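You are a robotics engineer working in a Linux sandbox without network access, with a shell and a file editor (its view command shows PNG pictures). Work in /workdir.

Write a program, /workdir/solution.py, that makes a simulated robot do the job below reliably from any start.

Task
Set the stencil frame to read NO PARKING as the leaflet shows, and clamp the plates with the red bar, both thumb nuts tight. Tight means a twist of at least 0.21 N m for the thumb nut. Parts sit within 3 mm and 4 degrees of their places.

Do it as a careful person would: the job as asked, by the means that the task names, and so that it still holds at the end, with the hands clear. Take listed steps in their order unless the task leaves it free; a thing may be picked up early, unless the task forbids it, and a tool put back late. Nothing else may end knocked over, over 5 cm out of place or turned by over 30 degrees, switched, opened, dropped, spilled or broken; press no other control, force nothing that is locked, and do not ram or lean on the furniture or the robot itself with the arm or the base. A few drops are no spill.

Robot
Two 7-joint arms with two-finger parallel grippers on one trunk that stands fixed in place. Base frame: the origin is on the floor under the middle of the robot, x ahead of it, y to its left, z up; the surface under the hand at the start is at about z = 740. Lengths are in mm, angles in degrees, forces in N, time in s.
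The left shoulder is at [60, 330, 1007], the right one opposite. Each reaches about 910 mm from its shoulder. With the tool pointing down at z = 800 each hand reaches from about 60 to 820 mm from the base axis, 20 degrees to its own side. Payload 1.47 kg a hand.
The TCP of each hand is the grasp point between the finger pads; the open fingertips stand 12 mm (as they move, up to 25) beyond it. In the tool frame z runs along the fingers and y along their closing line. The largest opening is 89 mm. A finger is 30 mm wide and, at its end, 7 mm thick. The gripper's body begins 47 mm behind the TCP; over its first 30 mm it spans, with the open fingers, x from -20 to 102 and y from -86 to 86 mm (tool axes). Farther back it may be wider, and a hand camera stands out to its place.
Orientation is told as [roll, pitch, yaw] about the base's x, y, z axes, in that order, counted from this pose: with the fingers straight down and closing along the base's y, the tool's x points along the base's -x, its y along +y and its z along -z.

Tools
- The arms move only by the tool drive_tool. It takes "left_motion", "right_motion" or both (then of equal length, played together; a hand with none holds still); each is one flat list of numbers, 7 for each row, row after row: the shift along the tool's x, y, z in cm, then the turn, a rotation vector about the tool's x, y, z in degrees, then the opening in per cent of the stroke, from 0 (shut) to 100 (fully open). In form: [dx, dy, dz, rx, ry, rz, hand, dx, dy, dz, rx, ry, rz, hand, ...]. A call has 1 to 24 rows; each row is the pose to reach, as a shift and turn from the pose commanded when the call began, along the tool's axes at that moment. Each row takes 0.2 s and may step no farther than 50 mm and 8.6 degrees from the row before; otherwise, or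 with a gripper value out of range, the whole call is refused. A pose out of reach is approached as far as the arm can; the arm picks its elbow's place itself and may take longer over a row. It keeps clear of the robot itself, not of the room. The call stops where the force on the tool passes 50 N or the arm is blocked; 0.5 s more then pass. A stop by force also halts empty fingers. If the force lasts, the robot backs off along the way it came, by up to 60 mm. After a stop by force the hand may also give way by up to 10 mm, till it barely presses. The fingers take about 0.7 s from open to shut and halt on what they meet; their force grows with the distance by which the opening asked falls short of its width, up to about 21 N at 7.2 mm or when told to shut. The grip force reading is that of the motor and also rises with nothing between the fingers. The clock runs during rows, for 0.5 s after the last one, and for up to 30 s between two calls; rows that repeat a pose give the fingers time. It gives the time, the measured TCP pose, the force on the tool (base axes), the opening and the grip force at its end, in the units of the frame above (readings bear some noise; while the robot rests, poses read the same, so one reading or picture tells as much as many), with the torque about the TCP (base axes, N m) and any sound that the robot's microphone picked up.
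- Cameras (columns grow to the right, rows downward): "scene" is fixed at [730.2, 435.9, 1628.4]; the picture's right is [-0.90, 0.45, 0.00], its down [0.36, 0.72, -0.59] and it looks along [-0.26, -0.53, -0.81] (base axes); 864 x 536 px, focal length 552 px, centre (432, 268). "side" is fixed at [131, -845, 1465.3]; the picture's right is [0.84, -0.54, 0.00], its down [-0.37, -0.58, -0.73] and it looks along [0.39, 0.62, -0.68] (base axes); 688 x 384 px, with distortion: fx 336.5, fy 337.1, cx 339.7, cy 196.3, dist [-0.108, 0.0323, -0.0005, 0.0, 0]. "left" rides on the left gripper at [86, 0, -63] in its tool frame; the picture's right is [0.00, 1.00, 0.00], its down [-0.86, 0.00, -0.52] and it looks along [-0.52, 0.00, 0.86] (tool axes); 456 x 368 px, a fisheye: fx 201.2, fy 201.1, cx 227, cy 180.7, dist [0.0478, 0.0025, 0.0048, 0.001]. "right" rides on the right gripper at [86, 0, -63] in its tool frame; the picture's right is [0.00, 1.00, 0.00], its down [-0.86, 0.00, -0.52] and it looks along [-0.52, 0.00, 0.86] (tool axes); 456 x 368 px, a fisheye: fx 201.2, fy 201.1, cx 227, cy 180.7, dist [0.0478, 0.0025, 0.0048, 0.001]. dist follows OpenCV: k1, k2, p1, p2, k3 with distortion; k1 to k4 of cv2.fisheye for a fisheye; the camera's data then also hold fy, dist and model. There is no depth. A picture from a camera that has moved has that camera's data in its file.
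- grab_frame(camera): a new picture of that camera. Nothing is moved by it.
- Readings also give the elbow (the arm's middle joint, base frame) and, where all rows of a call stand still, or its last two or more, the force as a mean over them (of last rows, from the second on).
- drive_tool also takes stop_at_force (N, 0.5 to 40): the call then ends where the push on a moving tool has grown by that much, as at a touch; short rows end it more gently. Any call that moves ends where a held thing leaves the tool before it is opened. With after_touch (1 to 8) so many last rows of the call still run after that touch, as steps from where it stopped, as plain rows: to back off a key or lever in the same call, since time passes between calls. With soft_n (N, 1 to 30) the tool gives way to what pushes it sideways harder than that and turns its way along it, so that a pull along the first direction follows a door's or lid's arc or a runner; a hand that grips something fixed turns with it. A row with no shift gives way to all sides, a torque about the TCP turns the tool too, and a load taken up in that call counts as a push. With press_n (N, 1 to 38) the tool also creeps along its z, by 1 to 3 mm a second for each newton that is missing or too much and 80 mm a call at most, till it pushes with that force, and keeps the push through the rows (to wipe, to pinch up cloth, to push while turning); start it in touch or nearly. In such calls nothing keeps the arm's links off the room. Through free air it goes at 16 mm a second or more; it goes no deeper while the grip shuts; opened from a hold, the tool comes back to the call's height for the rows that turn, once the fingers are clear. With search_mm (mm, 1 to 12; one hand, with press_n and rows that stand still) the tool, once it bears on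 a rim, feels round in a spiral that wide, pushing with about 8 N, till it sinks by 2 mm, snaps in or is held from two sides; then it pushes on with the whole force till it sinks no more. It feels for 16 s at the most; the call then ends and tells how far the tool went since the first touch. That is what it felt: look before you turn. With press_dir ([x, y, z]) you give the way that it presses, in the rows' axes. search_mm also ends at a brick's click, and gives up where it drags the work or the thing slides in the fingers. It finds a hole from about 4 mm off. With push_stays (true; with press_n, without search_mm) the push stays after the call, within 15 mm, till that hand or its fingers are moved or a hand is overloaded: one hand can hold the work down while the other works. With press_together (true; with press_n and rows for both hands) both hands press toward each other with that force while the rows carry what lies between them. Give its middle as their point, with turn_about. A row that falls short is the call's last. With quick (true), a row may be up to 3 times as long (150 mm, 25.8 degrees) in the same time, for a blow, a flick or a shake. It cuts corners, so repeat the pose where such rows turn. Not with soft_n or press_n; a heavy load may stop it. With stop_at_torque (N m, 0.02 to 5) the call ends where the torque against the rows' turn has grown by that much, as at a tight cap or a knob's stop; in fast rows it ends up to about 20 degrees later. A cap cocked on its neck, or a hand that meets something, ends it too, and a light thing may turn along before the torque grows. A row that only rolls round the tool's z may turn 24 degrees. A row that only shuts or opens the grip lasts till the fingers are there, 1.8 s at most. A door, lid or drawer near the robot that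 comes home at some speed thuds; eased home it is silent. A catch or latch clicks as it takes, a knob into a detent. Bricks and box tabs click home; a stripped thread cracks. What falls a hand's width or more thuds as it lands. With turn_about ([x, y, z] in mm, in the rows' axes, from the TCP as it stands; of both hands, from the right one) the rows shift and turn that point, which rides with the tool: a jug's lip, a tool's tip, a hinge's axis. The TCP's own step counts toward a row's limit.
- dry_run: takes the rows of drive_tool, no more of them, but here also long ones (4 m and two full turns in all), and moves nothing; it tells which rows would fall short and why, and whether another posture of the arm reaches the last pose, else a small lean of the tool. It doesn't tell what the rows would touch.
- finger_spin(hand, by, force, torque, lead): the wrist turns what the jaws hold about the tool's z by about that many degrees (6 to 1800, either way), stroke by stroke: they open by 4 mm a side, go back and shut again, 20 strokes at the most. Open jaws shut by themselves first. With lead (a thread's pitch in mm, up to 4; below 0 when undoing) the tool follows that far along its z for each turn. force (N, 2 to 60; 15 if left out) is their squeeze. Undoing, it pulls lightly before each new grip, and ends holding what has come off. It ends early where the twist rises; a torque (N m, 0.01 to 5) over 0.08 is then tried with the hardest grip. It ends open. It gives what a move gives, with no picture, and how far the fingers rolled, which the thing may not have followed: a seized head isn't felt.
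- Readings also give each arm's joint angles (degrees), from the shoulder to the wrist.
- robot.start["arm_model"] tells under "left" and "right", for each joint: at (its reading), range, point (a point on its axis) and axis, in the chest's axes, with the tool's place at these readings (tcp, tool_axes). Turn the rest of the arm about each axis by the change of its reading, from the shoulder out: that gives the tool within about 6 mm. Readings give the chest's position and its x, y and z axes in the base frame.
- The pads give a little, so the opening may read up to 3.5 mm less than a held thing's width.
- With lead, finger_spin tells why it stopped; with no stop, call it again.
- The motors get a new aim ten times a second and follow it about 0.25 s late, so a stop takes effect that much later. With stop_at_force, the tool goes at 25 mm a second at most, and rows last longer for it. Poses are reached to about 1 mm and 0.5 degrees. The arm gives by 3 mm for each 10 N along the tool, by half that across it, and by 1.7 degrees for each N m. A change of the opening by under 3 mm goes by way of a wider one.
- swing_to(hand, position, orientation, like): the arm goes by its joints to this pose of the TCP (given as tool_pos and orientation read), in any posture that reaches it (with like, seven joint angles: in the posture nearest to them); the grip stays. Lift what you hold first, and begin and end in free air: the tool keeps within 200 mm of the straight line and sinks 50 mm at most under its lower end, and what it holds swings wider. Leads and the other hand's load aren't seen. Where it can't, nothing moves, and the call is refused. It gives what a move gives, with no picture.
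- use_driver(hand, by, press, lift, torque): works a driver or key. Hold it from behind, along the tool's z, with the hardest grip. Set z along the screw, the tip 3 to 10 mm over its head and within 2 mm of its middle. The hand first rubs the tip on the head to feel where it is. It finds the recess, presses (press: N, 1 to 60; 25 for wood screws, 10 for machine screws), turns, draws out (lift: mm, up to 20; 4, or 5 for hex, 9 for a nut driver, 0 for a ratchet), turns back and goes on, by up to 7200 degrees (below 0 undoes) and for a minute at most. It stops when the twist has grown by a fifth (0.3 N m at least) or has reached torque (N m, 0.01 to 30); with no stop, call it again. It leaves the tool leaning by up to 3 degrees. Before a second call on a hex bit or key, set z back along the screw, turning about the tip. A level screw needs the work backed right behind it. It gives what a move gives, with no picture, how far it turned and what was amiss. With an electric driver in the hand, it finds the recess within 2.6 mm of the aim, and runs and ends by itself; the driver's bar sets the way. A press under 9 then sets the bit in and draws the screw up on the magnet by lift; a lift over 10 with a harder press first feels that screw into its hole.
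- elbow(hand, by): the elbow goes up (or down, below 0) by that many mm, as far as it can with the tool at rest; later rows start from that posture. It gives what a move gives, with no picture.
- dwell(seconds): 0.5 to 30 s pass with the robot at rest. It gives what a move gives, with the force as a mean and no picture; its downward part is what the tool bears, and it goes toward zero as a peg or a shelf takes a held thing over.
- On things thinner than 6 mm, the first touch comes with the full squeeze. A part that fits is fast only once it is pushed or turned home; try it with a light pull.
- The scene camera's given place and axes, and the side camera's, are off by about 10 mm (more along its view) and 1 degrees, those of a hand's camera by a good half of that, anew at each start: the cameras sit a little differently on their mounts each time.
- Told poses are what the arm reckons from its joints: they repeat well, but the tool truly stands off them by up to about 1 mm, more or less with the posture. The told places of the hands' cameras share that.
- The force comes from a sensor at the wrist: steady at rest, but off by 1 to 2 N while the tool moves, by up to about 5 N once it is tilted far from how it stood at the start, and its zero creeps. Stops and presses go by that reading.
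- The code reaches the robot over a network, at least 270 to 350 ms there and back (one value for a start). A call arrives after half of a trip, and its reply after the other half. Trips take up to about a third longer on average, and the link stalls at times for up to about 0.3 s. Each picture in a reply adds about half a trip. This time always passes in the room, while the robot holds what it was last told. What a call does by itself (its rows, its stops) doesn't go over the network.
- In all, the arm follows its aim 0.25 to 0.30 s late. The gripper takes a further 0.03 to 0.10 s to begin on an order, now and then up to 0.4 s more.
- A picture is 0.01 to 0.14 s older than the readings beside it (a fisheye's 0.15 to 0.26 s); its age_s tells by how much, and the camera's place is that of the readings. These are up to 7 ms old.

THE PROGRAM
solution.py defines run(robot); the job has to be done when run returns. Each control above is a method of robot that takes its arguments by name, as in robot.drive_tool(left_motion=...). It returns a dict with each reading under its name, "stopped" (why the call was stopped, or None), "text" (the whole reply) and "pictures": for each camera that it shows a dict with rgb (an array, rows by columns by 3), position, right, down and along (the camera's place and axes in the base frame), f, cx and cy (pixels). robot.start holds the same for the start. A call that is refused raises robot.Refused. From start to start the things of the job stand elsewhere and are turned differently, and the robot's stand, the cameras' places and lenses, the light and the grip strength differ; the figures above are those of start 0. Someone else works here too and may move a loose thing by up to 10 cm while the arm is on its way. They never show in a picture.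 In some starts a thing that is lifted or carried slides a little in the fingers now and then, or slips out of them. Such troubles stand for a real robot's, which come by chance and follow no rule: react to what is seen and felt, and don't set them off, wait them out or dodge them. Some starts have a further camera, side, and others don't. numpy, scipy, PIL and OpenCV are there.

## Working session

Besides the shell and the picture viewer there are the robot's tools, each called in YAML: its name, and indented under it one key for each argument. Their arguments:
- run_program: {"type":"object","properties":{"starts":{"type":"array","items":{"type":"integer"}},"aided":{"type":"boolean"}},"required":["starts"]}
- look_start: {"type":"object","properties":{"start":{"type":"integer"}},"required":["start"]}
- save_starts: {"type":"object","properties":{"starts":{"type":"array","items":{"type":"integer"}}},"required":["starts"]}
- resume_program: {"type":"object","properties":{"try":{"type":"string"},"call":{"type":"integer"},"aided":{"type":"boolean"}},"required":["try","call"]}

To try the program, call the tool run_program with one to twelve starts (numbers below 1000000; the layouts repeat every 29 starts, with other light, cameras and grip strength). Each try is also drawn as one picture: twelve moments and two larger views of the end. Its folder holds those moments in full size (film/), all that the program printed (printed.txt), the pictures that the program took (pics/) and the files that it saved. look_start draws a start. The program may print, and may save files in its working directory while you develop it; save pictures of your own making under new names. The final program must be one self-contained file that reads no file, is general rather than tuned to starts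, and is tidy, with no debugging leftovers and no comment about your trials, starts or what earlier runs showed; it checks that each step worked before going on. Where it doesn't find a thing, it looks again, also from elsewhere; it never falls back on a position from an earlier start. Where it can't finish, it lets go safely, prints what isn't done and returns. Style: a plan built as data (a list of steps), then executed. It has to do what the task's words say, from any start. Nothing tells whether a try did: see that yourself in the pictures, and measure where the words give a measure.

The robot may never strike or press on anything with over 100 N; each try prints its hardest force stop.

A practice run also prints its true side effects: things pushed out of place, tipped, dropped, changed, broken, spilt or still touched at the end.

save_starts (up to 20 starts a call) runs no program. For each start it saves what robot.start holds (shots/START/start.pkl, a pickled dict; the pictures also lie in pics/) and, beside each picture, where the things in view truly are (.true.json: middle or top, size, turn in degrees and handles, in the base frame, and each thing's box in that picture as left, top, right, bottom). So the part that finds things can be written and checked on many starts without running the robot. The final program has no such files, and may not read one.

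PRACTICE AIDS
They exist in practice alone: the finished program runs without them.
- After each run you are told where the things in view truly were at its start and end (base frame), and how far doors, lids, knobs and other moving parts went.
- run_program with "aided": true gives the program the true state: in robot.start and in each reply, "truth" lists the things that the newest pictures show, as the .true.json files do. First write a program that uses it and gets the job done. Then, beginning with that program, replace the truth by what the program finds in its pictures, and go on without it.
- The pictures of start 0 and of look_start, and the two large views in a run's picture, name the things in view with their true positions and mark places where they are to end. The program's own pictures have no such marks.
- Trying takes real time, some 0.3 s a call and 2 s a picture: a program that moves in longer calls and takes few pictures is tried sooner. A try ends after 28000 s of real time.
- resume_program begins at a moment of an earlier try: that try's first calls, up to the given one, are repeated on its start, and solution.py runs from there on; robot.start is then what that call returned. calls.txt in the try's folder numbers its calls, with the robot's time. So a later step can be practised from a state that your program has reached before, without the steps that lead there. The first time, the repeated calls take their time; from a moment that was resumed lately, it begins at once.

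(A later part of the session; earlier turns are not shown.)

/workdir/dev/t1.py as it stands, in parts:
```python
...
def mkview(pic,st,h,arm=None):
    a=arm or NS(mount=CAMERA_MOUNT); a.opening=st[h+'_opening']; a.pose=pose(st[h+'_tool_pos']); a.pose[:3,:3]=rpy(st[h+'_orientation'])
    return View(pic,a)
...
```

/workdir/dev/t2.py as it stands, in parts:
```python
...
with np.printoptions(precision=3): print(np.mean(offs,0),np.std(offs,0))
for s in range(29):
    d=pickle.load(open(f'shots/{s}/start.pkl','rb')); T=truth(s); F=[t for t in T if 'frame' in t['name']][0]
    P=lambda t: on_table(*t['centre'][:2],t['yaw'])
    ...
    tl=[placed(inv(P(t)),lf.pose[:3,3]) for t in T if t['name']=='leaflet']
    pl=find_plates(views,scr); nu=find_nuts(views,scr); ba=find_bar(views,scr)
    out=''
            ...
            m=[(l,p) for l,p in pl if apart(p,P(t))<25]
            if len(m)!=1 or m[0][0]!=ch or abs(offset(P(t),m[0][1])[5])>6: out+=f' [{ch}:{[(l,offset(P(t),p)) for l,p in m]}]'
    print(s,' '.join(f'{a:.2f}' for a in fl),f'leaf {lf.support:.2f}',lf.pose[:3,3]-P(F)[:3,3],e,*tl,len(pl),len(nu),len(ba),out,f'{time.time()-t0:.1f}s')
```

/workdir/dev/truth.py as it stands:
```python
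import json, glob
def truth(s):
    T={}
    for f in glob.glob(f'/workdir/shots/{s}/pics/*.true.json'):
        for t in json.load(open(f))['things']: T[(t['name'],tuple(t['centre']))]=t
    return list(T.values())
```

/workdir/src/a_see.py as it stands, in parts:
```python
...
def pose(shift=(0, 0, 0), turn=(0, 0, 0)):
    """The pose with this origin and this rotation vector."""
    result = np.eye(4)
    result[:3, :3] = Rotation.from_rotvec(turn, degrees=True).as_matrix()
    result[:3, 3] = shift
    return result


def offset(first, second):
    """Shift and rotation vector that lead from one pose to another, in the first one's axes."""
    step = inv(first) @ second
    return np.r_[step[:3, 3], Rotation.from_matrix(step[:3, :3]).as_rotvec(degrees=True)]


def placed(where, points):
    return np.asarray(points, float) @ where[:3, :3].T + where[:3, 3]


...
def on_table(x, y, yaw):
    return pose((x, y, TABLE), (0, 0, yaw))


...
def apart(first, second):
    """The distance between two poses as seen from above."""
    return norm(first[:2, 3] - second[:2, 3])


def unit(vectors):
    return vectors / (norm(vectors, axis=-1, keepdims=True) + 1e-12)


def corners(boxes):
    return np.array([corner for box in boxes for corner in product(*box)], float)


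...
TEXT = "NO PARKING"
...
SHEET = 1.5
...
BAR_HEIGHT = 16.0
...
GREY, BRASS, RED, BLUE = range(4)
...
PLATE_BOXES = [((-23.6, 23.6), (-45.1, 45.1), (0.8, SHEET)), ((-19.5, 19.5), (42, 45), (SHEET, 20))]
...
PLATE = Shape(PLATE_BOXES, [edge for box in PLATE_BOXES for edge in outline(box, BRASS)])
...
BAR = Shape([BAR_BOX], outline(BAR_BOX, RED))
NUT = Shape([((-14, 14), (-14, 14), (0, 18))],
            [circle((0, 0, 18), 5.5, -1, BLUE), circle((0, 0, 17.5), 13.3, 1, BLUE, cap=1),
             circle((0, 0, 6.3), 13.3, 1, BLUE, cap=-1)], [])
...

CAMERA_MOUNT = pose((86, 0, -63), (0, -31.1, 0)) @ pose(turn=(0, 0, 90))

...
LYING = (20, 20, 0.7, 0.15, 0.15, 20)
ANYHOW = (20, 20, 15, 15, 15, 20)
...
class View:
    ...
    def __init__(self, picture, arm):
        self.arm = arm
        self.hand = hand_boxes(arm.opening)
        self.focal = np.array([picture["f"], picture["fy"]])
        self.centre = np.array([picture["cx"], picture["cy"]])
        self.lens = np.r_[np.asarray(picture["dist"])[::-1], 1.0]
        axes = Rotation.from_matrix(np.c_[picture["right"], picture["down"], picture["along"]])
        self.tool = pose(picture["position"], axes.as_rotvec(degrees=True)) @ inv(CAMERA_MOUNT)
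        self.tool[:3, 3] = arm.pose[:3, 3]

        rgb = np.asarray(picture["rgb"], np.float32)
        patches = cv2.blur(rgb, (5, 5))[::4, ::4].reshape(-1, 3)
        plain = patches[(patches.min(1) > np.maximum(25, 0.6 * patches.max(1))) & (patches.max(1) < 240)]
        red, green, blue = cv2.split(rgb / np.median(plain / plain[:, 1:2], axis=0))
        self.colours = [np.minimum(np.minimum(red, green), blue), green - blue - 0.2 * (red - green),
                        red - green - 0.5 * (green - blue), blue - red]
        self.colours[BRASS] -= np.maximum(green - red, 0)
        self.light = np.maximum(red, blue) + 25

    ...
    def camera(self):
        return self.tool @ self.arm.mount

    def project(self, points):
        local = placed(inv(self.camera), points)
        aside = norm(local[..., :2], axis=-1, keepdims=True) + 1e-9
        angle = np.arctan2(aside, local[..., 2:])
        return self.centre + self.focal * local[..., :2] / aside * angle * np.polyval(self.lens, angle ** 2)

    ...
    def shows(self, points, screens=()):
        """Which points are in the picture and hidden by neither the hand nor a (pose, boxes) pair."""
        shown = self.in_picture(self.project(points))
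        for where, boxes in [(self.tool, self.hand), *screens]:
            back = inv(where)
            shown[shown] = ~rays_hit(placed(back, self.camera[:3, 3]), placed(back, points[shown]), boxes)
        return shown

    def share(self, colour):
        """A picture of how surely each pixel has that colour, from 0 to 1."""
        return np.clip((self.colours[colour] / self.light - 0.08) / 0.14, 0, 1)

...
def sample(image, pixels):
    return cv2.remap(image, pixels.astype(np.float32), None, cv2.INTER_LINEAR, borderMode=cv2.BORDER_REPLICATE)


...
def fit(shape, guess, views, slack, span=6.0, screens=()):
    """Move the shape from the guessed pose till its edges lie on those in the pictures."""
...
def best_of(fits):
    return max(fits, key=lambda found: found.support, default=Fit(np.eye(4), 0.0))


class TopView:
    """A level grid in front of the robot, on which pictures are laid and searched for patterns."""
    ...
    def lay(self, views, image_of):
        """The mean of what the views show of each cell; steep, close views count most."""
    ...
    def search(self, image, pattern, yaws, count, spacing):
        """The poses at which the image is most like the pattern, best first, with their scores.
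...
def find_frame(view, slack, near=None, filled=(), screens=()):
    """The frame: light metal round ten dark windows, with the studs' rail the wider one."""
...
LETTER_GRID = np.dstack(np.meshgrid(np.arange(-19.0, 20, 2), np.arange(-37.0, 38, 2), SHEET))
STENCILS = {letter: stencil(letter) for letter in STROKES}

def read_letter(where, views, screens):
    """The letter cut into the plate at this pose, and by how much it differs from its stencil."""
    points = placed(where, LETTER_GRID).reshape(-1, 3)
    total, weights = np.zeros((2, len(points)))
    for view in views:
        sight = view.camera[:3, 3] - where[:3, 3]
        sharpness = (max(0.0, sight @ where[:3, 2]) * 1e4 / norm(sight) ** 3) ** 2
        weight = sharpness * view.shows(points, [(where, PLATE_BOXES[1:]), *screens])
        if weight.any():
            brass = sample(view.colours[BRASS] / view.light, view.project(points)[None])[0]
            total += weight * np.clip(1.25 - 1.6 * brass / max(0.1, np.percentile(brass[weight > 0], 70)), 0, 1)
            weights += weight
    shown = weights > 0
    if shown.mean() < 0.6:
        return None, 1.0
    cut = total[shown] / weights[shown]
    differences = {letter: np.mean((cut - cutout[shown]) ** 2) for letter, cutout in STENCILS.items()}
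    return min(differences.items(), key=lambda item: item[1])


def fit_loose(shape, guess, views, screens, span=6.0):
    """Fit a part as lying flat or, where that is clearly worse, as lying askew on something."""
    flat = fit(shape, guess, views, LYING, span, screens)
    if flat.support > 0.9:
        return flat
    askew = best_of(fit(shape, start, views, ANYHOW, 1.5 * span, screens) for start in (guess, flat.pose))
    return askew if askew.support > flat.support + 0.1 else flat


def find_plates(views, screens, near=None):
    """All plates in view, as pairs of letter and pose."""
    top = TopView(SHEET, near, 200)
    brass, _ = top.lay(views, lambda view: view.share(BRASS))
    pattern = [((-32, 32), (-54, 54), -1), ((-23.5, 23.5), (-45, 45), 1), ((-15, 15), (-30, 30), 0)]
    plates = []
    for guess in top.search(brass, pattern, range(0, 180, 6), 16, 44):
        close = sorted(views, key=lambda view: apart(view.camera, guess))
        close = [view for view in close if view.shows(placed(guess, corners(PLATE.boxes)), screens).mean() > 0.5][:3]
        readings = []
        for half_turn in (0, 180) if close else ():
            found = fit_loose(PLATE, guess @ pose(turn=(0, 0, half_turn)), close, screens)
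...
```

```bash
cd /workdir && cat dev/e2.py dev/meas.py && cat runs/005_start0/printed.txt | cut -c1-260 | head -50; cat shots/0/pics/*scene*.true.json | head -c 2500
```

```text
def run(robot):
    d = Dev(robot)
    T = robot.start['truth']
    h = 'right'
    rep = swing(d, 'left', [350, 400, 950], rz(90) @ DOWN); print(rep['text'])
    def view(h, tgt, yaw, height, lean=0, back=60, tag=''):
        R = rz(yaw) @ ry(lean) @ DOWN
        cam = np.array([tgt[0], tgt[1], 740 + height]) + rz(yaw) @ np.array([-back, 0, 0])
        p = cam - R @ np.array([86, 0, -63.])
        if np.linalg.norm(p - d.cmd[h][0]) > 60 or not np.allclose(R, d.cmd[h][1]):
            d.go(h, [*d.cmd[h][0][:2], max(860, d.cmd[h][0][2])])
            swing(d, h, [p[0], p[1], max(p[2], 860)], R)
        d.go(h, p, R, hold=1); d.pic(h, tag)
    for t in T:
        if 'plate' in t['name'] and t['centre'][1] < 0:
            view(h, t['centre'], -60, 115, back=10, tag=t['name'])
    for yaw in (-45, -135, -225, -300):
        view(h, [540, -290], yaw, 170, back=50, tag='cal')
    view(h, [540, -290], -90, 200, lean=25, back=0, tag='cal')
    view(h, [540, -290], -90, 130, lean=-20, back=120, tag='cal')
    view(h, [499, -520], -90, 100, back=80, tag='nut')
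    view(h, [499, -520], -90, 100, back=0, tag='nut')
    view(h, [499, -520], -90, 60, lean=-25, back=70, tag='nut')
    stud = [344, -418]
    view(h, stud, -270, 120, back=0, tag='stud')
    view(h, stud, -270, 120, back=80, tag='stud')
    view(h, [378, -418], -270, 65, lean=-30, back=60, tag='stud')
    view(h, [378, -380], -180, 65, lean=-30, back=90, tag='stud')
    view(h, [378, -380], -180, 120, back=0, tag='stud')
    view(h, [378, -350], -90, 120, back=0, tag='stud')
    view(h, [385, -200], -90, 120, back=0, tag='frame')
    view(h, [385, -100], -90, 120, back=0, tag='frame')
    view(h, [388, -145], -20, 260, back=0, tag='frame')
    view(h, [277, -408], -270, 100, back=0, tag='bar')
    view(h, [277, -408], -270, 100, back=60, tag='bar')
    # small moves
    d.go(h, [*d.cmd[h][0][:2], 860])
    swing(d, h, [520, -440, 860], rz(-90) @ DOWN)
    d.go(h, [520, -440, 790]); d.show(h, 'base')
    for dx, dy in [(0.3, 0), (0.6, 0), (1, 0), (0.7, 0), (0.3, 0), (0, 0), (0, 0.3), (0, 0.6), (0, 1.0), (0, 0.7), (0, 0.3), (0, 0), (0,-1), (0,0)]:
        d.go(h, [520 + dx, -440 + dy, 790]); print(dx, dy, d.st[h + '_tool_pos'], d.st[h + '_orientation'])
    for op in (100, 45, 30, 15, 4):
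        d.go(h, [520, -440, 775], op=op, hold=3)
        rep = d.go(h, [520, -440, 745], step=1.5, stop_at_force=3); d.show(h, f'touch {op}')
        d.upd(robot.dwell(seconds=0.5)); d.show(h)
        d.go(h, [520, -440, 775]); d.show(h); d.pic(h, f'op{op}')
    print(rep['text'])
    d.go(h, [400, -440, 950], op=100)
    h = 'left'
    for t in T:
        if 'plate' in t['name'] and t['centre'][1] > 0 and 'blank' not in t['name']:
            view(h, t['centre'], 100, 115, back=10, tag=t['name'])
    for yaw in (45, 135, 225, 300):
        view(h, [450, 200], yaw, 170, back=50, tag='cal')
    stud = [363, 130]
    view(h, stud, 270, 120, back=0, tag='stud')
    view(h, stud, 270, 120, back=80, tag='stud')
    view(h, [395, 60], 180, 120, back=0, tag='stud')
    view(h, [388, -100], 30, 260, back=0, tag='frame')
    d.save()
import sys; sys.path.insert(0,'dev')
from cam import *; from base import *
from scipy.optimize import least_squares
from scipy.ndimage import map_coordinates, gaussian_filter1d
import json
L=pickle.load(open('runs/005_start0/log.pkl','rb'))
L=[e for i,e in enumerate(L) if not e['tag'].startswith('op')]
T=json.load(open('shots/0/pics/000_scene.true.json'))['things']
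objs=[t for t in T if 'plate' in t['name'] or 'frame' in t['name'] or 'bar' in t['name']]
dims=dict(pw=23.5,pl=45.,pz=1.5,pside=0.7,tw=19.5,tz=20.,ty=45.,pitch=51.,ww=19.,wy0=-25.,wy1=36.,fz=3.,lipy=53.,lipy1=53.,lipz=10.,fl=289.,bw=9.,bl=286.,bz=16.,hx=274.,hr=4.,lipin=49.)
names=list(dims)
def seg(a,b,o,n,ch,tag):
    t=np.linspace(0.12,0.88,n)[:,None]; a=np.array(a,float); b=np.array(b,float)
    return (a+(b-a)*t, np.tile((b-a)/np.linalg.norm(b-a),(n,1)), np.tile(np.array(o,float),(n,1)), [ch]*n,[tag]*n)
def model(o,D,c):
    S=[]
    if 'plate' in o['name']:
        w,l=D['pw'],D['pl']
        for sx in (-1,1):
            vis=c[0]*sx>23.5; z=D['pside'] if vis else D['pz']
            S.append(seg([sx*w,-l,z],[sx*w,15,z],[sx,0,0],8,0,'side%d'%vis))
        vis=c[1]<-45; z=D['pside'] if vis else D['pz']
        S.append(seg([-w,-l,z],[w,-l,z],[0,-1,0],6,0,'foot%d'%vis))
        if c[1]<30: S.append(seg([-D['tw'],D['ty'],D['tz']],[D['tw'],D['ty'],D['tz']],[0,1,0],6,0,'tabtop'))
    elif 'frame' in o['name']:
        z=D['fz']
        for k in range(10):
            x=(k-4.5)*D['pitch']; w=D['ww']
            S.append(seg([x-w,D['wy0'],z],[x+w,D['wy0'],z],[0,1,0],4,1,'w0%d'%(c[1]>-25)))
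            S.append(seg([x-w,D['wy1'],z],[x+w,D['wy1'],z],[0,-1,0],4,1,'w1%d'%(c[1]<36)))
            for sx in (-1,1):
                if (c[0]-(k-4.5)*51-sx*19)*sx<0.5*c[2]:
                    S.append(seg([x+sx*w,D['wy0'],z],[x+sx*w,D['wy1'],z],[-sx,0,0],4,1,'wx%d'%((c[0]-(k-4.5)*51-sx*19)*sx<0)))
        S.append(seg([-350,-D['lipy'],D['lipz']],[350,-D['lipy'],D['lipz']],[0,-1,0],40,1,'lip0%d'%(c[1]<-53)))
        S.append(seg([-350,-D['lipin'],D['lipz']],[350,-D['lipin'],D['lipz']],[0,1,0],40,1,'lipin'))
        S.append(seg([-350,D['lipy1'],D['lipz']],[350,D['lipy1'],D['lipz']],[0,1,0],40,1,'lip1%d'%(c[1]>53)))
        for sx in (-1,1): S.append(seg([sx*D['fl'],-45,z],[sx*D['fl'],-10,z],[sx,0,0],6,1,'end%d'%(c[0]*sx>289)))
    else:
        z=D['bz']
        for s in (-1,1):
            if c[1]*s<9: S.append(seg([-350,s*D['bw'],z],[350,s*D['bw'],z],[0,s,0],40,2,'bar'))
            if c[0]*s<286: S.append(seg([s*D['bl'],-9,z],[s*D['bl'],9,z],[s,0,0],5,2,'barend'))
            a=np.arange(12)*np.pi/6; u=np.stack([np.cos(a),np.sin(a),0*a],1)
            if abs(c[0]-s*274)<100: S.append((np.array([s*D['hx'],0,z])+D['hr']*u,np.cross(u,[0,0,1]),-u,[2]*12,['hole']*12))
    if not S: return None
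    return [np.concatenate([s[i] for s in S]) for i in range(5)]
nv,no=len(L),len(objs)
x0=np.r_[np.zeros(12),[dims[k] for k in names],np.array([[*o['centre'][:2],o['yaw']] for o in objs]).ravel(),np.zeros(6*nv)]
io=12+len(names); iv=io+3*no
def cam(x,i):
    p=dict(L[i]['pic']); m=x[:6] if L[i]['cam']=='right' else x[6:12]; v=x[iv+6*i:iv+6*i+6]
    A=np.stack([p['right'],p['down'],p['along']],1)
    p['position']=p['position']+A@m[:3]+v[:3]
    A=Rot.from_rotvec(v[3:],degrees=True).as_matrix()@A@Rot.from_rotvec(m[3:],degrees=True).as_matrix()
    p['right'],p['down'],p['along']=A.T; return p
def opose(x,j):
    a=x[io+3*j:io+3*j+3]; return np.array([a[0],a[1],740.]),rz(a[2])
def chans(p):
    f=p['rgb'].astype(np.float32); return [(f[...,0]+f[...,1])/2-f[...,2],f[...,1:].mean(2),f[...,0]-f[...,1]]
CH=[chans(e['pic']) for e in L]
def measure(x,w):
    M=[]; D=dict(zip(names,x[12:io]))
    for i in range(nv):
        p=cam(x,i)
        for j,o in enumerate(objs):
            t,R=opose(x,j); c=R.T@(p['position']-t); m=model(o,D,c)
            if m is None: continue
            P=m[0]@R.T+t; q=project(p,P); tg=project(p,P+0.1*m[1]@R.T)-q; ou=project(p,P+0.1*m[2]@R.T)-q
            n=tg[:,::-1]*[1,-1]; n/=np.linalg.norm(n,axis=1)[:,None]; n*=np.sign((n*ou).sum(1))[:,None]
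            d=P-p['position']; ok=(np.hypot(q[:,0]-227,q[:,1]-181)<215)&(q[:,1]>8)&((q[:,1]<228)|((abs(q[:,0]-227)<65)&(q[:,1]<330)))&(np.linalg.norm(d,axis=1)<330)&(-d[:,2]/np.linalg.norm(d,axis=1)>0.55)
            if ok.sum()<3: continue
            s=np.arange(-w-2,w+2.01,0.25); tt=n[:,::-1]*[1,-1]
            prof=np.zeros((len(P),len(s)))
            for ch in set(m[3]):
                k=m[3]==ch
                for a in (-1.5,-0.5,0.5,1.5):
                    g=q[k,None]+s[None,:,None]*n[k,None]+a*tt[k,None]
                    prof[k]+=map_coordinates(CH[i][ch],[g[...,1],g[...,0]],order=1)/4
            gr=-gaussian_filter1d(prof,2.5,axis=1,order=1)*4
            b=np.argmax(gr[:,8:-8],1)+8; r=np.arange(len(P)); g0,g1,g2=gr[r,b-1],gr[r,b],gr[r,b+1]
            ok&=(g1>6)&(g1>=g0)&(g1>=g2)
            off=s[b]+0.25*0.5*(g0-g2)/np.minimum(g0-2*g1+g2,-1e-6)
            if ok.sum()>=3: M.append((i,j,c,ok,(q+off[:,None]*n)[ok],n[ok],m[4][ok]))
    return M
sig=np.r_[np.tile([8,8,8,1,1,1],2),np.full(len(names),3.),np.tile([.3,.3,.3],no),np.tile([.5,.5,.5,.05,.05,.05],nv)]
def one(x,m,p=None):
    i,j,c,ok,q,n,_=m; t,R=opose(x,j)
    P=model(objs[j],dict(zip(names,x[12:io])),c)[0][ok]@R.T+t
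    return ((project(cam(x,i),P)-q)*n).sum(1)
def used(o):
    return [12+names.index(k) for k in (names[:7] if 'plate' in o['name'] else names[7:16]+['lipin'] if 'frame' in o['name'] else names[16:21])]
if __name__=='__main__':
    x=x0.copy()
    for it,w in enumerate([10,8,5,4,3,2,2,1.5,1.5]):
        M=measure(x,w)
        if it<2: M=[m for m in M if 'frame' not in objs[m[1]]['name']]
        rows=[]
        for m in M:
            i,j=m[:2]; r=one(x,m); b=0 if L[i]['cam']=='right' else 6
            idx=list(range(b,b+6))+used(objs[j])+list(range(io+3*j,io+3*j+3))+list(range(iv+6*i,iv+6*i+6))
            J=[]
            for k in idx:
                y=x.copy(); y[k]+=1e-3; J.append((one(y,m)-r)/1e-3)
            rows.append((idx,np.array(J).T,r))
        dx=np.zeros_like(x)
        for sub in range(6):
            H=np.diag(1/sig**2); g=(x-x0)/sig**2
            for idx,J,r in rows:
                W=1/(1+((r+J@dx[idx])/max(0.3,w/(2+sub)))**2)/0.4**2
                H[np.ix_(idx,idx)]+=J.T@(J*W[:,None]); g[idx]+=J.T@(W*r)
            dx=-np.linalg.solve(H,g)
        x+=dx
        r=np.concatenate([one(x,m) for m in M]); print(w,len(r),np.median(abs(r)))
    sd=np.sqrt(np.diag(np.linalg.inv(H)))
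    np.set_printoptions(precision=2,suppress=True,linewidth=170)
    print(x[:12],sd[:12]); print({k:(round(x[12+i],2).item(),round(sd[12+i],2).item()) for i,k in enumerate(names)})
    print((x-x0)[io:iv].reshape(-1,3).T); print(x[iv:].reshape(-1,6).std(0), x[iv:].reshape(-1,6).T[:3])
    tags=np.concatenate([m[6] for m in M])
    print([(str(t),int((tags==t).sum()),round(np.median(r[tags==t]),2).item(),round(np.median(abs(r[tags==t])),2).item()) for t in np.unique(tags)])
    np.save('v/x.npy',x)
swing [350. 400. 950.] [ 0.  0. 90.] [ -14.  -34.    0.  150.   -0.   64. -104.] t 2.6 [350.7, 399.5, 950.1] [-0.1, -0.1, 90.1] F [0.0, 0.0, -0.1] T [0.0, 0.01, -0.01] op 88.8 0.1 q [-12.1, -33.7, -1.1, 150.2, -0.8, 63.4, -102.6] stop None
clock: 2.6
left_tool_pos: [350.7, 399.5, 950.1]
left_orientation: [-0.1, -0.1, 90.1]
left_wrist_force: [0.0, 0.0, -0.1]
left_torque: [0.0, 0.01, -0.01]
left_opening: 88.8
left_finger_force: 0.1
left_joint angles: [-12.1, -33.7, -1.1, 150.2, -0.8, 63.4, -102.6]
left_elbow: [-57.0, 306.0, 1279.9]
right_tool_pos: [391.1, -247.2, 1050.4]
right_orientation: [0.0, 0.0, -0.1]
right_wrist_force: [-0.1, 0.1, 0.2]
right_torque: [0.0, -0.01, 0.01]
right_opening: 88.8
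right_finger_force: 0.1
right_joint angles: [74.5, -41.5, -43.3, 127.2, -27.1, 86.1, -138.7]
right_elbow: [50.2, -499.1, 1252.0]
chest position: [-0.0, 0.2, 1006.9]
chest axes: [[1.0, 0.0, 0.0], [0.0, 1.0, 0.0], [0.0, 0.0, 1.0]]
swing [ 552.         -321.81793069  860.        ] [  0.   0. -60.] [   1.   12.    0.  121.   -0.   47. -119.] t 6.2 [552.4, -322.3, 859.4] [-0.2, -0.2, -60.0] F [-0.1, 0.0, 0.0] T [0.01, -0.01, 0.0] op 88.8 0.0 q [0.8, 12.1, 0.2, 120.7, -0.4, 47.2, -118.7] st
swing [ 609.         -422.81793069  860.        ] [  0.   0. -60.] [ -10.   23.    0.  105.   -0.   52. -130.] t 11.7 [608.9, -422.1, 859.9] [-0.1, 0.0, -59.9] F [0.0, 0.0, 0.2] T [0.0, -0.01, 0.0] op 88.8 0.1 q [-10.2, 23.1, 0.8, 104.8, -0.5, 52.2, -129.2] st
swing [ 601.         -150.81793069  860.        ] [  0.   0. -60.] [  18.   25.    0.  101.   -0.   53. -102.] t 17.4 [601.2, -150.7, 860.0] [-0.2, -0.2, -60.0] F [0.2, 0.0, 0.3] T [0.0, 0.02, 0.01] op 88.8 0.1 q [17.1, 25.5, 1.5, 101.1, -1.1, 53.6, -100.9] st
swing [ 430.         -631.81793069  860.        ] [  0.   0. -60.] [ -39.   10.    0.  124.   -0.   46. -159.] t 23.8 [430.6, -631.3, 860.0] [-0.1, 0.0, -59.9] F [0.0, 0.2, 0.1] T [-0.03, -0.01, 0.0] op 88.8 0.0 q [-37.1, 9.6, -2.0, 124.1, 0.3, 46.4, -159.3] s
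swing [ 689.         -535.81793069  860.        ] [  0.   0. -60.] [ -18.   44.    0.   70.   -0.   65. -138.] t 30.2 [689.1, -535.4, 860.5] [-0.2, 0.0, -59.9] F [-0.1, 0.1, 0.4] T [-0.01, -0.02, 0.01] op 88.8 0.0 q [-19.0, 44.4, 1.6, 70.3, -1.4, 65.4, -137.5]
swing [ 559.         -234.81793069  860.        ] [  0.   0. -60.] [  11.   15.    0.  117.   -0.   48. -109.] t 35.5 [558.9, -234.5, 860.1] [-0.1, -0.1, -59.9] F [-0.3, 0.1, -0.1] T [0.0, -0.05, 0.02] op 88.8 0.1 q [9.5, 14.7, 1.4, 117.1, -0.7, 48.3, -108.7] 
swing [ 565.45584412 -315.45584412  860.        ] [  0.   0. -45.] [   2.   14.    0.  118.   -0.   48. -133.] t 40.3 [565.3, -315.1, 860.1] [-0.1, 0.0, -45.0] F [0.1, 0.2, -0.1] T [-0.03, 0.02, 0.01] op 88.8 0.1 q [0.5, 14.3, 1.2, 117.7, -0.5, 48.1, -132.9] s
swing [ 514.54415588 -315.45584412  860.        ] [   0.    0. -135.] [  2.   6.   0. 129.  -0.  45. -43.] t 46.1 [514.6, -315.5, 859.9] [0.0, 0.1, -135.1] F [-0.3, 0.0, -0.1] T [0.0, -0.05, 0.01] op 88.8 0.1 q [7.4, 5.7, -5.7, 129.2, 0.9, 45.0, -43.7] stop No
swing [ 514.54415588 -264.54415588  860.        ] [  0.   0. 135.] [  8.   6.   0. 128.  -0.  45.  53.] t 51.9 [514.6, -264.5, 860.0] [0.1, 0.1, 135.1] F [0.3, -0.1, 0.2] T [0.03, 0.03, 0.01] op 88.8 0.1 q [15.3, 6.5, -7.2, 128.1, 0.9, 45.4, 52.5] stop None
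swing [ 558.         -258.82308546  860.        ] [ 0.  0. 60.] [  8.  14.   0. 118.  -0.  48. 128.] t 57.4 [558.6, -258.9, 859.7] [0.0, 0.0, 59.8] F [0.0, 0.0, 0.2] T [-0.01, -0.01, 0.0] op 88.8 0.0 q [9.3, 13.9, -1.2, 118.2, 0.3, 47.9, 128.0] stop None
swing [ 540.        -341.3175192  860.       ] [  0.  25. -90.] [ -11.   14.    0.  120.   30.   56. -120.] t 66.2 [540.6, -341.4, 860.0] [-0.2, 25.0, -90.0] F [0.3, 0.7, 0.1] T [-0.11, 0.04, 0.02] op 88.8 0.1 q [-13.4, 13.9, 2.5, 119.5, 29.3, 55.7, -119.7] st
swing [ 540.         -272.36083442  860.        ] [  0. -20. -90.] [ 14.  14.   0. 118. -24.  55. -61.] t 71.3 [539.9, -272.7, 860.6] [0.0, -19.9, -90.0] F [-0.4, -0.5, 0.1] T [0.07, -0.07, 0.02] op 88.8 0.1 q [13.0, 14.0, 1.4, 118.4, -24.0, 55.3, -60.4] stop 
swing [ 499. -526.  860.] [  0.   0. -90.] [ -24.   10.    0.  123.   -0.   47. -114.] t 77.1 [499.2, -525.5, 859.8] [0.1, -0.1, -90.2] F [-0.2, 0.1, -0.2] T [0.0, -0.04, 0.01] op 88.8 0.2 q [-22.4, 10.0, -1.6, 123.6, 0.3, 46.2, -114.0] stop None
swing [ 499. -606.  860.] [  0.   0. -90.] [ -32.   16.    0.  115.   -0.   49. -122.] t 83.3 [499.6, -604.4, 860.5] [0.0, -0.1, -89.9] F [-0.1, -0.2, 0.0] T [0.05, -0.02, 0.0] op 88.8 0.1 q [-31.8, 16.3, -0.1, 114.7, 0.0, 49.0, -122.1] stop None
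swing [ 499.         -554.56742017  860.        ] [ -0. -25. -90.] [-20.   9.   0. 128. -38.  40. -81.] t 89.6 [499.1, -554.5, 859.8] [0.1, -25.0, -90.0] F [-0.6, -0.2, 0.2] T [0.06, -0.1, 0.04] op 88.8 0.0 q [-16.0, 9.0, -3.9, 128.5, -37.2, 39.7, -81.4] stop 
swing [ 344. -332.  860.] [ 0.  0. 90.] [ -0. -28.   0. 162.  -0.  46.  90.] t 97.3 [344.3, -332.0, 860.5] [-0.1, -0.2, 89.9] F [-0.2, 0.1, 0.3] T [0.01, -0.05, 0.0] op 88.8 0.1 q [-1.6, -28.1, 1.2, 162.2, 1.0, 45.8, 88.8] stop None
swing [ 344. -412.  860.] [ 0.  0. 90.] [-16. -25.   0. 160.  -0.  45.  74.] t 102.1 [343.8, -412.2, 860.0] [0.0, -0.2, 90.0] F [-0.2, 0.1, -0.1] T [-0.02, -0.04, 0.0] op 88.8 0.1 q [-16.5, -25.2, 0.2, 160.2, 0.4, 45.0, 73.4] stop None
swing [ 378.         -372.02181527  860.        ] [  0. -30.  90.] [-24.  -9.   0. 148.  32.  59.  45.] t 107.1 [378.1, -371.8, 860.4] [-0.2, -29.9, 89.9] F [0.0, 0.3, 0.3] T [-0.07, -0.02, -0.02] op 88.8 0.1 q [-23.9, -9.7, -0.2, 147.8, 32.1, 59.1, 45.0] stop
swing [ 362.02181527 -380.          860.        ] [   0.  -30. -180.] [ -7.   2.   0. 132.  -4.  75.  -5.] t 112.4 [362.7, -380.4, 860.7] [0.2, -29.8, -179.9] F [0.6, 0.0, 0.5] T [-0.02, 0.03, -0.01] op 88.8 0.2 q [-13.3, 2.2, 6.6, 132.4, -4.0, 75.1, -4.8] sto
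swing [ 292. -380.  860.] [   0.    0. -180.] [-12. -41.   0. 170.  -0.  51. -12.] t 117.7 [292.2, -380.1, 860.4] [0.0, -0.1, -179.8] F [-0.3, 0.0, 0.0] T [0.0, -0.06, 0.01] op 88.8 0.0 q [-12.2, -41.1, 0.0, 170.0, 0.0, 51.1, -12.4] stop None
swing [ 378. -436.  860.] [  0.   0. -90.] [ -18.  -16.    0.  153.   -0.   43. -108.] t 123.9 [378.5, -436.6, 860.5] [0.1, 0.2, -90.1] F [-0.2, -0.2, 0.2] T [0.02, -0.05, 0.01] op 88.8 0.1 q [-16.9, -16.3, -1.7, 153.0, -0.4, 43.3, -108.1] stop None
swing [ 385. -286.  860.] [  0.   0. -90.] [  8. -18.   0. 154.  -0.  44. -82.] t 128.8 [384.8, -286.1, 860.2] [0.1, -0.1, -90.1] F [-0.2, -0.2, 0.1] T [0.04, -0.04, 0.0] op 88.8 0.0 q [8.2, -18.0, -0.5, 154.5, -0.3, 43.5, -81.9] stop None
swing [ 385. -186.  860.] [  0.   0. -90.] [ 24. -12.   0. 149.  -0.  43. -66.] t 133.4 [384.9, -185.6, 860.7] [0.1, 0.0, -90.1] F [-0.1, 0.2, 0.2] T [-0.01, -0.01, 0.01] op 88.8 0.1 q [23.0, -12.4, 1.0, 149.3, 0.2, 43.0, -66.1] stop None
swing [ 468.81356539 -174.41373233  937.        ] [  0.   0. -20.] [  21.   -4.    0.  127.   -0.   57. -139.] t 139.3 [469.3, -174.0, 937.5] [0.1, -0.1, -20.0] F [-0.2, 0.2, 0.0] T [-0.04, -0.04, 0.0] op 88.8 0.1 q [26.5, -4.2, -5.5, 126.7, -0.4, 57.4, -138.8
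swing [ 277. -322.  860.] [ 0.  0. 90.] [  2. -48.   0. 173.  -0.  55.  92.] t 147.8 [277.0, -321.8, 860.3] [-0.1, -0.1, 90.0] F [0.2, 0.2, 0.3] T [-0.04, 0.01, 0.0] op 88.8 0.1 q [1.0, -48.3, 1.4, 173.5, 1.3, 54.7, 91.1] stop None
swing [ 520. -440.  860.] [  0.   0. -90.] [ -13.    9.    0.  125.   -0.   46. -103.] t 157.8 [520.2, -440.3, 859.9] [-0.1, 0.0, -90.0] F [-0.1, 0.4, 0.3] T [-0.06, -0.02, 0.0] op 88.8 0.1 q [-10.7, 8.9, -2.8, 125.0, 0.5, 46.3, -103.9] stop None
base t 159.0 [520.1, -440.0, 791.1] [-0.1, 0.0, -90.1] F [0.1, 0.4, 0.3] T [-0.05, 0.0, -0.01] op 88.8 0.1 q [-11.0, 17.0, -2.5, 127.6, 1.2, 35.6, -104.2] stop None
0.3 0 [520.5, -440.3, 790.6] [-0.1, 0.0, -90.1]
0.6 0 [520.5, -440.3, 790.6] [-0.1, 0.0, -90.1]
1 0 [520.5, -440.3, 790.6] [-0.1, 0.0, -90.1]
{"time_s": 0.0, "things": [{"name": "stencil frame", "centre": [388.0, -145.0, 758.0], "size": [578.0, 106.0, 36.0], "yaw": -92.0, "tilt": 0, "foot_top_z": [740.0, 776.0], "box": [383, 147, 561, 383]}, {"name": "letter n plate", "centre": [511.0, 211.0, 750.0], "size": [47.0, 90.0, 20.0], "yaw": 176.0, "tilt": 0, "foot_top_z": [740.0, 760.0], "handles": [[508.0, 168.0, 753.0]], "box": [472, 402, 523, 467]}, {"name": "letter o plate", "centre": [514.0, -256.0, 750.0], "size": [47.0, 90.0, 20.0], "yaw": -91.0, "tilt": 0, "foot_top_z": [740.0, 760.0], "handles": [[557.0, -257.0, 753.0]], "box": [355, 218, 405, 249]}, {"name": "blank plate", "centre": [732.0, 123.0, 750.0], "size": [47.0, 90.0, 20.0], "yaw": 80.0, "tilt": 0, "foot_top_z": [740.0, 760.0], "handles": [[689.0, 131.0, 753.0]], "box": [317, 425, 378, 470]}, {"name": "letter p plate", "centre": [354.0, 286.0, 750.0], "size": [47.0, 90.0, 20.0], "yaw": -20.0, "tilt": 0, "foot_top_z": [740.0, 760.0], "handles": [[369.0, 327.0, 753.0]], "box": [583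, 405, 628, 464]}, {"name": "letter a plate", "centre": [571.0, -357.0, 750.0], "size": [47.0, 90.0, 20.0], "yaw": -94.0, "tilt": 0, "foot_top_z": [740.0, 760.0], "handles": [[614.0, -360.0, 753.0]], "box": [312, 196, 360, 224]}, {"name": "letter r plate", "centre": [589.0, 58.0, 750.0], "size": [47.0, 90.0, 20.0], "yaw": 21.0, "tilt": 0, "foot_top_z": [740.0, 760.0], "handles": [[574.0, 99.0, 753.0]], "box": [384, 351, 440, 403]}, {"name": "letter k plate", "centre": [563.0, -85.0, 750.0], "size": [47.0, 90.0, 20.0], "yaw": -85.0, "tilt": 0, "foot_top_z": [740.0, 760.0], "handles": [[606.0, -82.0, 753.0]], "box": [365, 287, 419, 327]}, {"name": "letter i plate", "centre": [392.0, -566.0, 750.0], "size": [47.0, 90.0, 20.0], "yaw": -48.0, "tilt": 0, "foot_top_z": [740.0, 760.0], "handles": [[424.0, -537.0, 753.0]], "box": [359, 112, 393, 140]}, {"name": "letter n plate", "centre": [651.0, -470.0, 750.0], "size": [47.0, 90.0, 20.0], "yaw": -1.0, "tilt": 0, "foot_top_z": [740.0, 760.0], "handles": [[652.0, -426.0, 753.0]], "box": [268, 171, 301, 205]}, {"name": "letter g plate", "centre": [521.0, -169.0, 750.0], "size": [47.0, 90.0, 20.0], "yaw": 78.0, "tilt": 0, "foot_top_z": [740.0, 760.0], "handles": [[479.0, -161.0, 753.0]], "box": [369, 248, 419, 280]}, {"name": "clamp bar", "centre": [287.0, -134.0, 748.0], "size": [572.0, 18.0, 16.0], "yaw": -92.0, "tilt": 0, "foot_top_z": [740.0, 756.0], "box": [443, 142, 592, 353]}, {"name": "thumb nut", "centre": [234.
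```

View /workdir/start0/pics/000_scene.png

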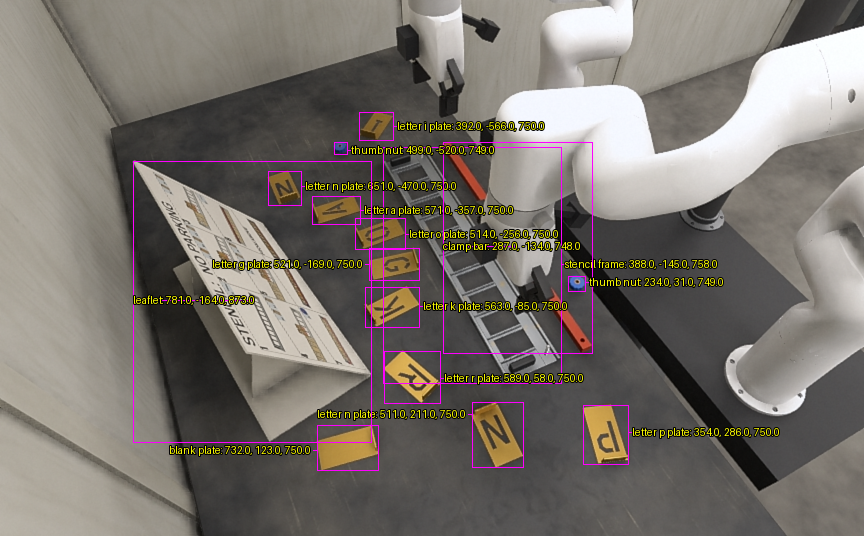

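View /workdir/start0/pics/000_left.png

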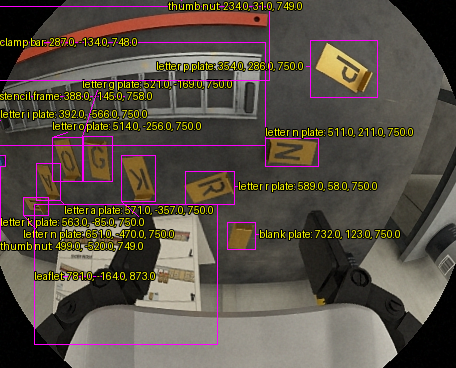

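```bash
cd /workdir && cat > dev/t3.py <<'E'
from t1 import *
rows=[]
for s in (0,3,7,12):
    d=pickle.load(open(f'shots/{s}/start.pkl','rb')); T=truth(s); F=[t for t in T if 'frame' in t['name']][0]
    P=lambda t: on_table(*t['centre'][:2],t['yaw'])
    views=[]
    for h in ('left','right'):
        v=mkview(d['pictures'][h],d,h); f=find_frame(v,(20,20,10,1.5,1.5,5),near=P(F))
        if apart(f.pose,P(F))<40:
            v.arm.mount=inv(v.tool)@P(F)@inv(f.pose)@v.camera; views.append(v)
    a=[];b=[]
    for t in T:
        if 'plate' not in t['name']: continue
        v=min(views,key=lambda v:apart(v.camera,P(t)))
        f=fit(PLATE,P(t),[v],LYING,10)
        px=v.project(placed(f.pose,LETTER_GRID))
        x=sample(v.colours[BRASS],px); y=sample(v.colours[BRASS]/v.light,px)
        a.append(np.clip(x/np.percentile(x,70)*200,0,255)[::-1]); b.append(np.clip(y/np.percentile(y,70)*200,0,255)[::-1])
    rows+= [np.hstack((a+a)[:10]),np.hstack((b+b)[:10])]
rows.append(np.hstack([200-200*STENCILS[c].reshape(LETTER_GRID.shape[:2])[::-1] for c in TEXT]))
cv2.imwrite('v/a.png',cv2.resize(np.vstack(rows),None,fx=3,fy=3,interpolation=cv2.INTER_NEAREST))
E
python3 dev/t3.py
```

```text
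[ WARN:0@3.674] global loadsave.cpp:1063 imwrite_ Unsupported depth image for selected encoder is fallbacked to CV_8U.
```

View /workdir/v/a.png

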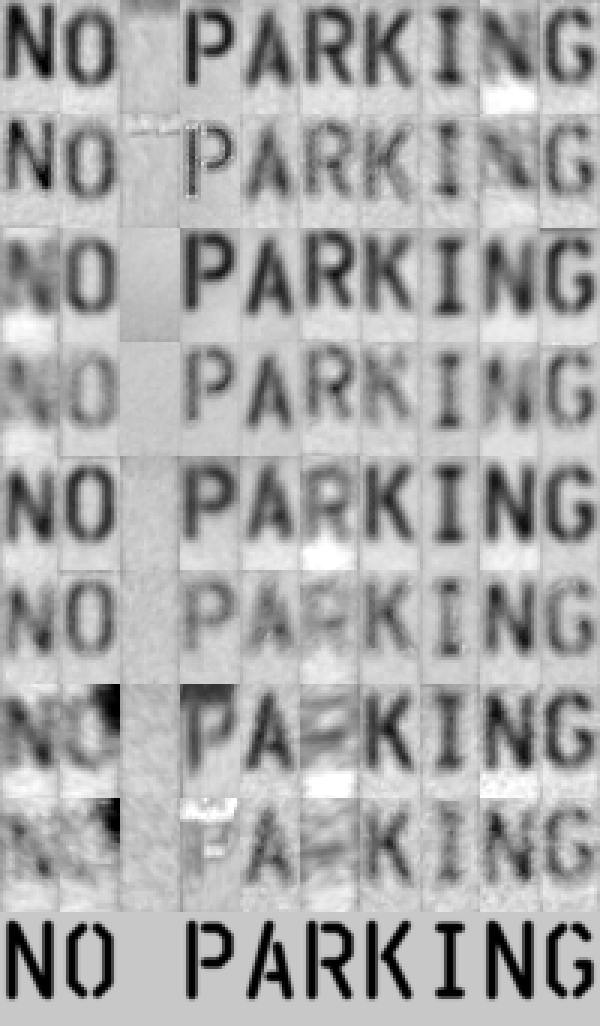

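```bash
cd /workdir && python3 - <<'E'
import re
s=open('src/a_see.py').read()
a=s.index('def read_letter'); 
s=s[:a]+'''def read_letter(where, views, screens):
    """The letter cut into the plate at this pose, and how like its stencil it looks, up to 1."""
    points = placed(where, LETTER_GRID).reshape(-1, 3)
    total, weights = np.zeros((2, len(points)))
    for view in views:
        sight = view.camera[:3, 3] - where[:3, 3]
        sharpness = (max(0.0, sight @ where[:3, 2]) * 1e4 / norm(sight) ** 3) ** 2
        weight = sharpness * view.shows(points, [(where, PLATE_BOXES[1:]), *screens])
        if weight.any():
            brass = sample(view.colours[BRASS], view.project(points)[None])[0]
            total += weight * np.clip(1 - brass / max(5.0, np.percentile(brass[weight > 0], 70)), 0, 1)
            weights += weight
    shown = weights > 0
    if shown.mean() < 0.6:
        return None, 0.0
    cut = total[shown] / weights[shown]
    shading = np.c_[points[shown, :2], np.ones(len(cut))]
    columns = np.column_stack([cut] + [cutout[shown] for cutout in STENCILS.values()])
    cut, *cutouts = (columns - shading @ np.linalg.lstsq(shading, columns, rcond=None)[0]).T
    likeness = dict(zip(STENCILS, unit(np.array(cutouts)) @ unit(cut)))
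    likeness[" "] = 1 - 7 * np.abs(cut).mean()
    return max(likeness.items(), key=lambda item: item[1])


def fit_loose(shape, guess, views, screens, span=6.0):
    """Fit a part as lying flat or, where that is clearly worse, as lying askew on something."""
    flat = fit(shape, guess, views, LYING, span, screens)
    if flat.support > 0.85:
        return flat
    askew = best_of(fit(shape, start, views, ANYHOW, 1.5 * span, screens) for start in (guess, flat.pose))
    return askew if askew.support > flat.support + 0.15 else flat


@dataclass(eq=False)
class Part:
    name: str  # a plate's letter, "bar" or "nut"
    shape: Shape
    pose: np.ndarray


def identify_plate(guess, views, screens):
    """The plate that lies about here, either way round, or None."""
    readings = []
    for half_turn in (0, 180):
        found = fit_loose(PLATE, guess @ pose(turn=(0, 0, half_turn)), views, screens)
        letter, likeness = read_letter(found.pose, views, screens)
        if found.support > 0.55 and likeness > 0.65:
            readings.append((found.support + likeness, Part(letter, PLATE, found.pose)))
    return max(readings, key=lambda reading: reading[0], default=(0, None))[1]


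def find_plates(views, screens, near=None):
    top = TopView(SHEET, near, 250)
    brass, _ = top.lay(views, lambda view: view.share(BRASS))
    pattern = [((-32, 32), (-54, 54), -1), ((-23.5, 23.5), (-45, 45), 1), ((-15, 15), (-30, 30), 0)]
    plates = []
    for guess in top.search(brass, pattern, range(0, 180, 6), 20, 44):
        close = sorted(views, key=lambda view: apart(view.camera, guess))
        close = [view for view in close if view.shows(placed(guess, corners(PLATE.boxes)), screens).mean() > 0.5][:3]
        plate = identify_plate(guess, close, screens) if close else None
        if plate and all(apart(plate.pose, other.pose) > 20 for other in plates):
            plates.append(plate)
    return plates


def find_bar(views, screens):
    top = TopView(BAR_HEIGHT - 3)
    red, _ = top.lay(views, lambda view: view.share(RED))
    pattern = [((-330, 330), (-25, 25), -1), ((-286, 286), (-11, 11), 1)]
    found = best_of(fit_loose(BAR, guess, views, screens, 12)
                    for guess in top.search(red, pattern, np.arange(0, 180, 1.5), 1, 50))
    return [Part("bar", BAR, found.pose)] if found.support > 0.5 else []


def find_nuts(views, screens, near=None):
    top = TopView(14, near, 250)
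    blue, _ = top.lay(views, lambda view: view.share(BLUE))
    pattern = [((-26, 26), (-26, 26), -1), ((-19, 19), (-19, 19), 0), ((-13, 13), (-13, 13), 1)]
    fits = [fit_loose(NUT, guess, views, screens) for guess in top.search(blue, pattern, [0], 5, 26)]
    return [Part("nut", NUT, found.pose) for found in fits if found.support > 0.6]
'''
s=s.replace('''CAMERA_MOUNT = pose((86, 0, -63), (0, -31.1, 0))''','''CAMERA_MOUNT = pose((86.15, 0, -62.7), (0, -31.13, 0))''')
s=s.replace('''        self.tool[:3, 3] = arm.pose[:3, 3]
''','')
open('src/a_see.py','w').write(s)
t=open('dev/t2.py').read()
t=t.replace("pl=find_plates(views,scr);","pl=[(p.name,p.pose) for p in find_plates(views,scr)];")
t=t.replace("out+=f' [{ch}:{[(l,offset(P(t),p)) for l,p in m]}]'","out+=f' {ch}:{[(l,int(offset(P(t),p)[5])) for l,p in m]}'")
t=t.replace(",lf.pose[:3,3]-P(F)[:3,3],e,*tl,",",")
t=t.replace("    P=lambda","    offs=[offset(mkview(d['pictures'][h],d,h).arm.pose,mkview(d['pictures'][h],d,h).tool) for h in ('left','right')]; O+=offs\n    P=lambda").replace("for s in range(29):","O=[]\nfor s in range(29):")+"with np.printoptions(precision=3): print(np.mean(O,0),np.std(O,0))\n"
open('dev/t2.py','w').write(t)
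E
python3 dev/t2.py; cat start0/pics/000_left.json | head -c 700; python3 - <<'E'
import sys; sys.path.insert(0,'/workdir/dev')
from truth import truth; import numpy as np
for s in range(29):
    T=truth(s); C=[t for t in T if not any(k in t['name'] for k in('plate','nut','bar','frame','leaflet'))]
    P=[t for t in T if any(k in t['name'] for k in('plate','nut'))]
    print(s,[(c['name'][:9],int(min(np.hypot(*(np.array(c['centre'])-p['centre'])[:2]) for p in P))) for c in C],end='; ')
print(C)
E
```

```text
[ 0.118  0.077 -0.008 -0.008  0.006 -0.037] [0.32  0.253 0.264 0.045 0.048 0.032]
0 0.88 0.59 0.82 0.51 leaf 0.76 10 2 1  3.5s
1 0.80 0.51 0.73 0.41 leaf 1.00 10 2 1  R:[] 3.6s
2 0.66 0.49 0.72 0.49 leaf 0.88 7 0 1  R:[] K:[] N:[] 3.7s
3 0.82 0.54 0.80 0.46 leaf 0.75 10 2 1  3.4s
4 0.72 0.49 0.74 0.44 leaf 0.67 10 2 1   :[(' ', -179)] 4.1s
5 0.67 0.47 0.62 0.38 leaf 1.00 9 1 1  N:[] 3.5s
6 0.76 0.48 0.73 0.45 leaf 0.88 9 0 1  R:[] 3.7s
7 0.69 0.45 0.81 0.50 leaf 1.00 10 1 1  3.5s
8 0.79 0.39 0.69 0.41 leaf 0.86 10 1 1  3.9s
9 0.82 0.57 0.76 0.53 leaf 1.00 8 1 1  A:[] N:[] 3.5s
10 0.80 0.36 0.48 0.18 leaf 0.87 3 1 1  O:[]  :[] A:[] K:[] I:[] N:[] G:[] 2.7s
11 0.72 0.47 0.72 0.47 leaf 1.00 10 1 1  3.9s
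12 0.98 0.54 0.84 0.53 leaf 0.74 8 1 1  O:[] P:[] 3.3s
13 0.83 0.59 0.75 0.48 leaf 0.81 10 2 1  3.9s
14 0.71 0.50 0.76 0.45 leaf 1.00 8 2 1  O:[] A:[] 3.7s
15 0.77 0.51 0.75 0.47 leaf 0.92 8 1 1  P:[] N:[] 3.9s
16 0.73 0.48 0.74 0.43 leaf 1.00 9 2 1  N:[] 3.6s
17 0.81 0.53 0.78 0.47 leaf 0.87 8 2 1  R:[] N:[] 3.6s
18 0.86 0.60 0.73 0.47 leaf 0.85 10 2 1  3.7s
19 0.76 0.47 0.62 0.36 leaf 0.00 6 2 1  O:[] A:[] K:[] G:[] 3.2s
20 0.95 0.58 0.70 0.41 leaf 0.71 8 2 1  O:[('O', 179)]  :[(' ', -175)] P:[] G:[] 3.7s
21 0.85 0.60 0.80 0.50 leaf 1.00 10 1 1  3.2s
22 0.75 0.50 0.72 0.46 leaf 1.00 9 1 1   :[(' ', -178)] R:[] 3.9s
23 0.87 0.59 0.88 0.53 leaf 0.80 10 2 1  3.8s
24 0.82 0.56 0.82 0.67 leaf 0.91 10 1 1  3.8s
25 0.79 0.46 0.73 0.49 leaf 0.81 9 2 1  A:[] 3.8s
26 0.73 0.41 0.77 0.46 leaf 0.64 10 2 1   :[(' ', 178)] 3.6s
27 0.80 0.55 0.78 0.48 leaf 0.91 11 2 1   :[(' ', 0), (' ', 179)] 3.8s
28 0.73 0.44 0.74 0.45 leaf 1.00 10 1 1   :[(' ', 179)] 3.8s
[ 0.009  0.045  0.094 -0.016 -0.017 -0.007] [0.266 0.298 0.277 0.047 0.056 0.052]
{"position": [366.2, 95.7, 1061.2], "right": [0.0054, 1.0, 0.0014], "down": [0.8554, -0.0054, 0.518], "along": [0.518, -0.0016, -0.8554], "f": 201.2, "cx": 227.0, "cy": 180.7, "fy": 201.1, "dist": [0.0478, 0.0025, 0.0048, 0.001], "model": "fisheye", "age_s": 0.22}0 []; 1 []; 2 []; 3 []; 4 []; 5 []; 6 []; 7 []; 8 []; 9 []; 10 []; 11 []; 12 [('line pain', 297)]; 13 []; 14 []; 15 []; 16 []; 17 []; 18 []; 19 []; 20 []; 21 []; 22 []; 23 []; 24 []; 25 []; 26 []; 27 []; 28 []; []
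```

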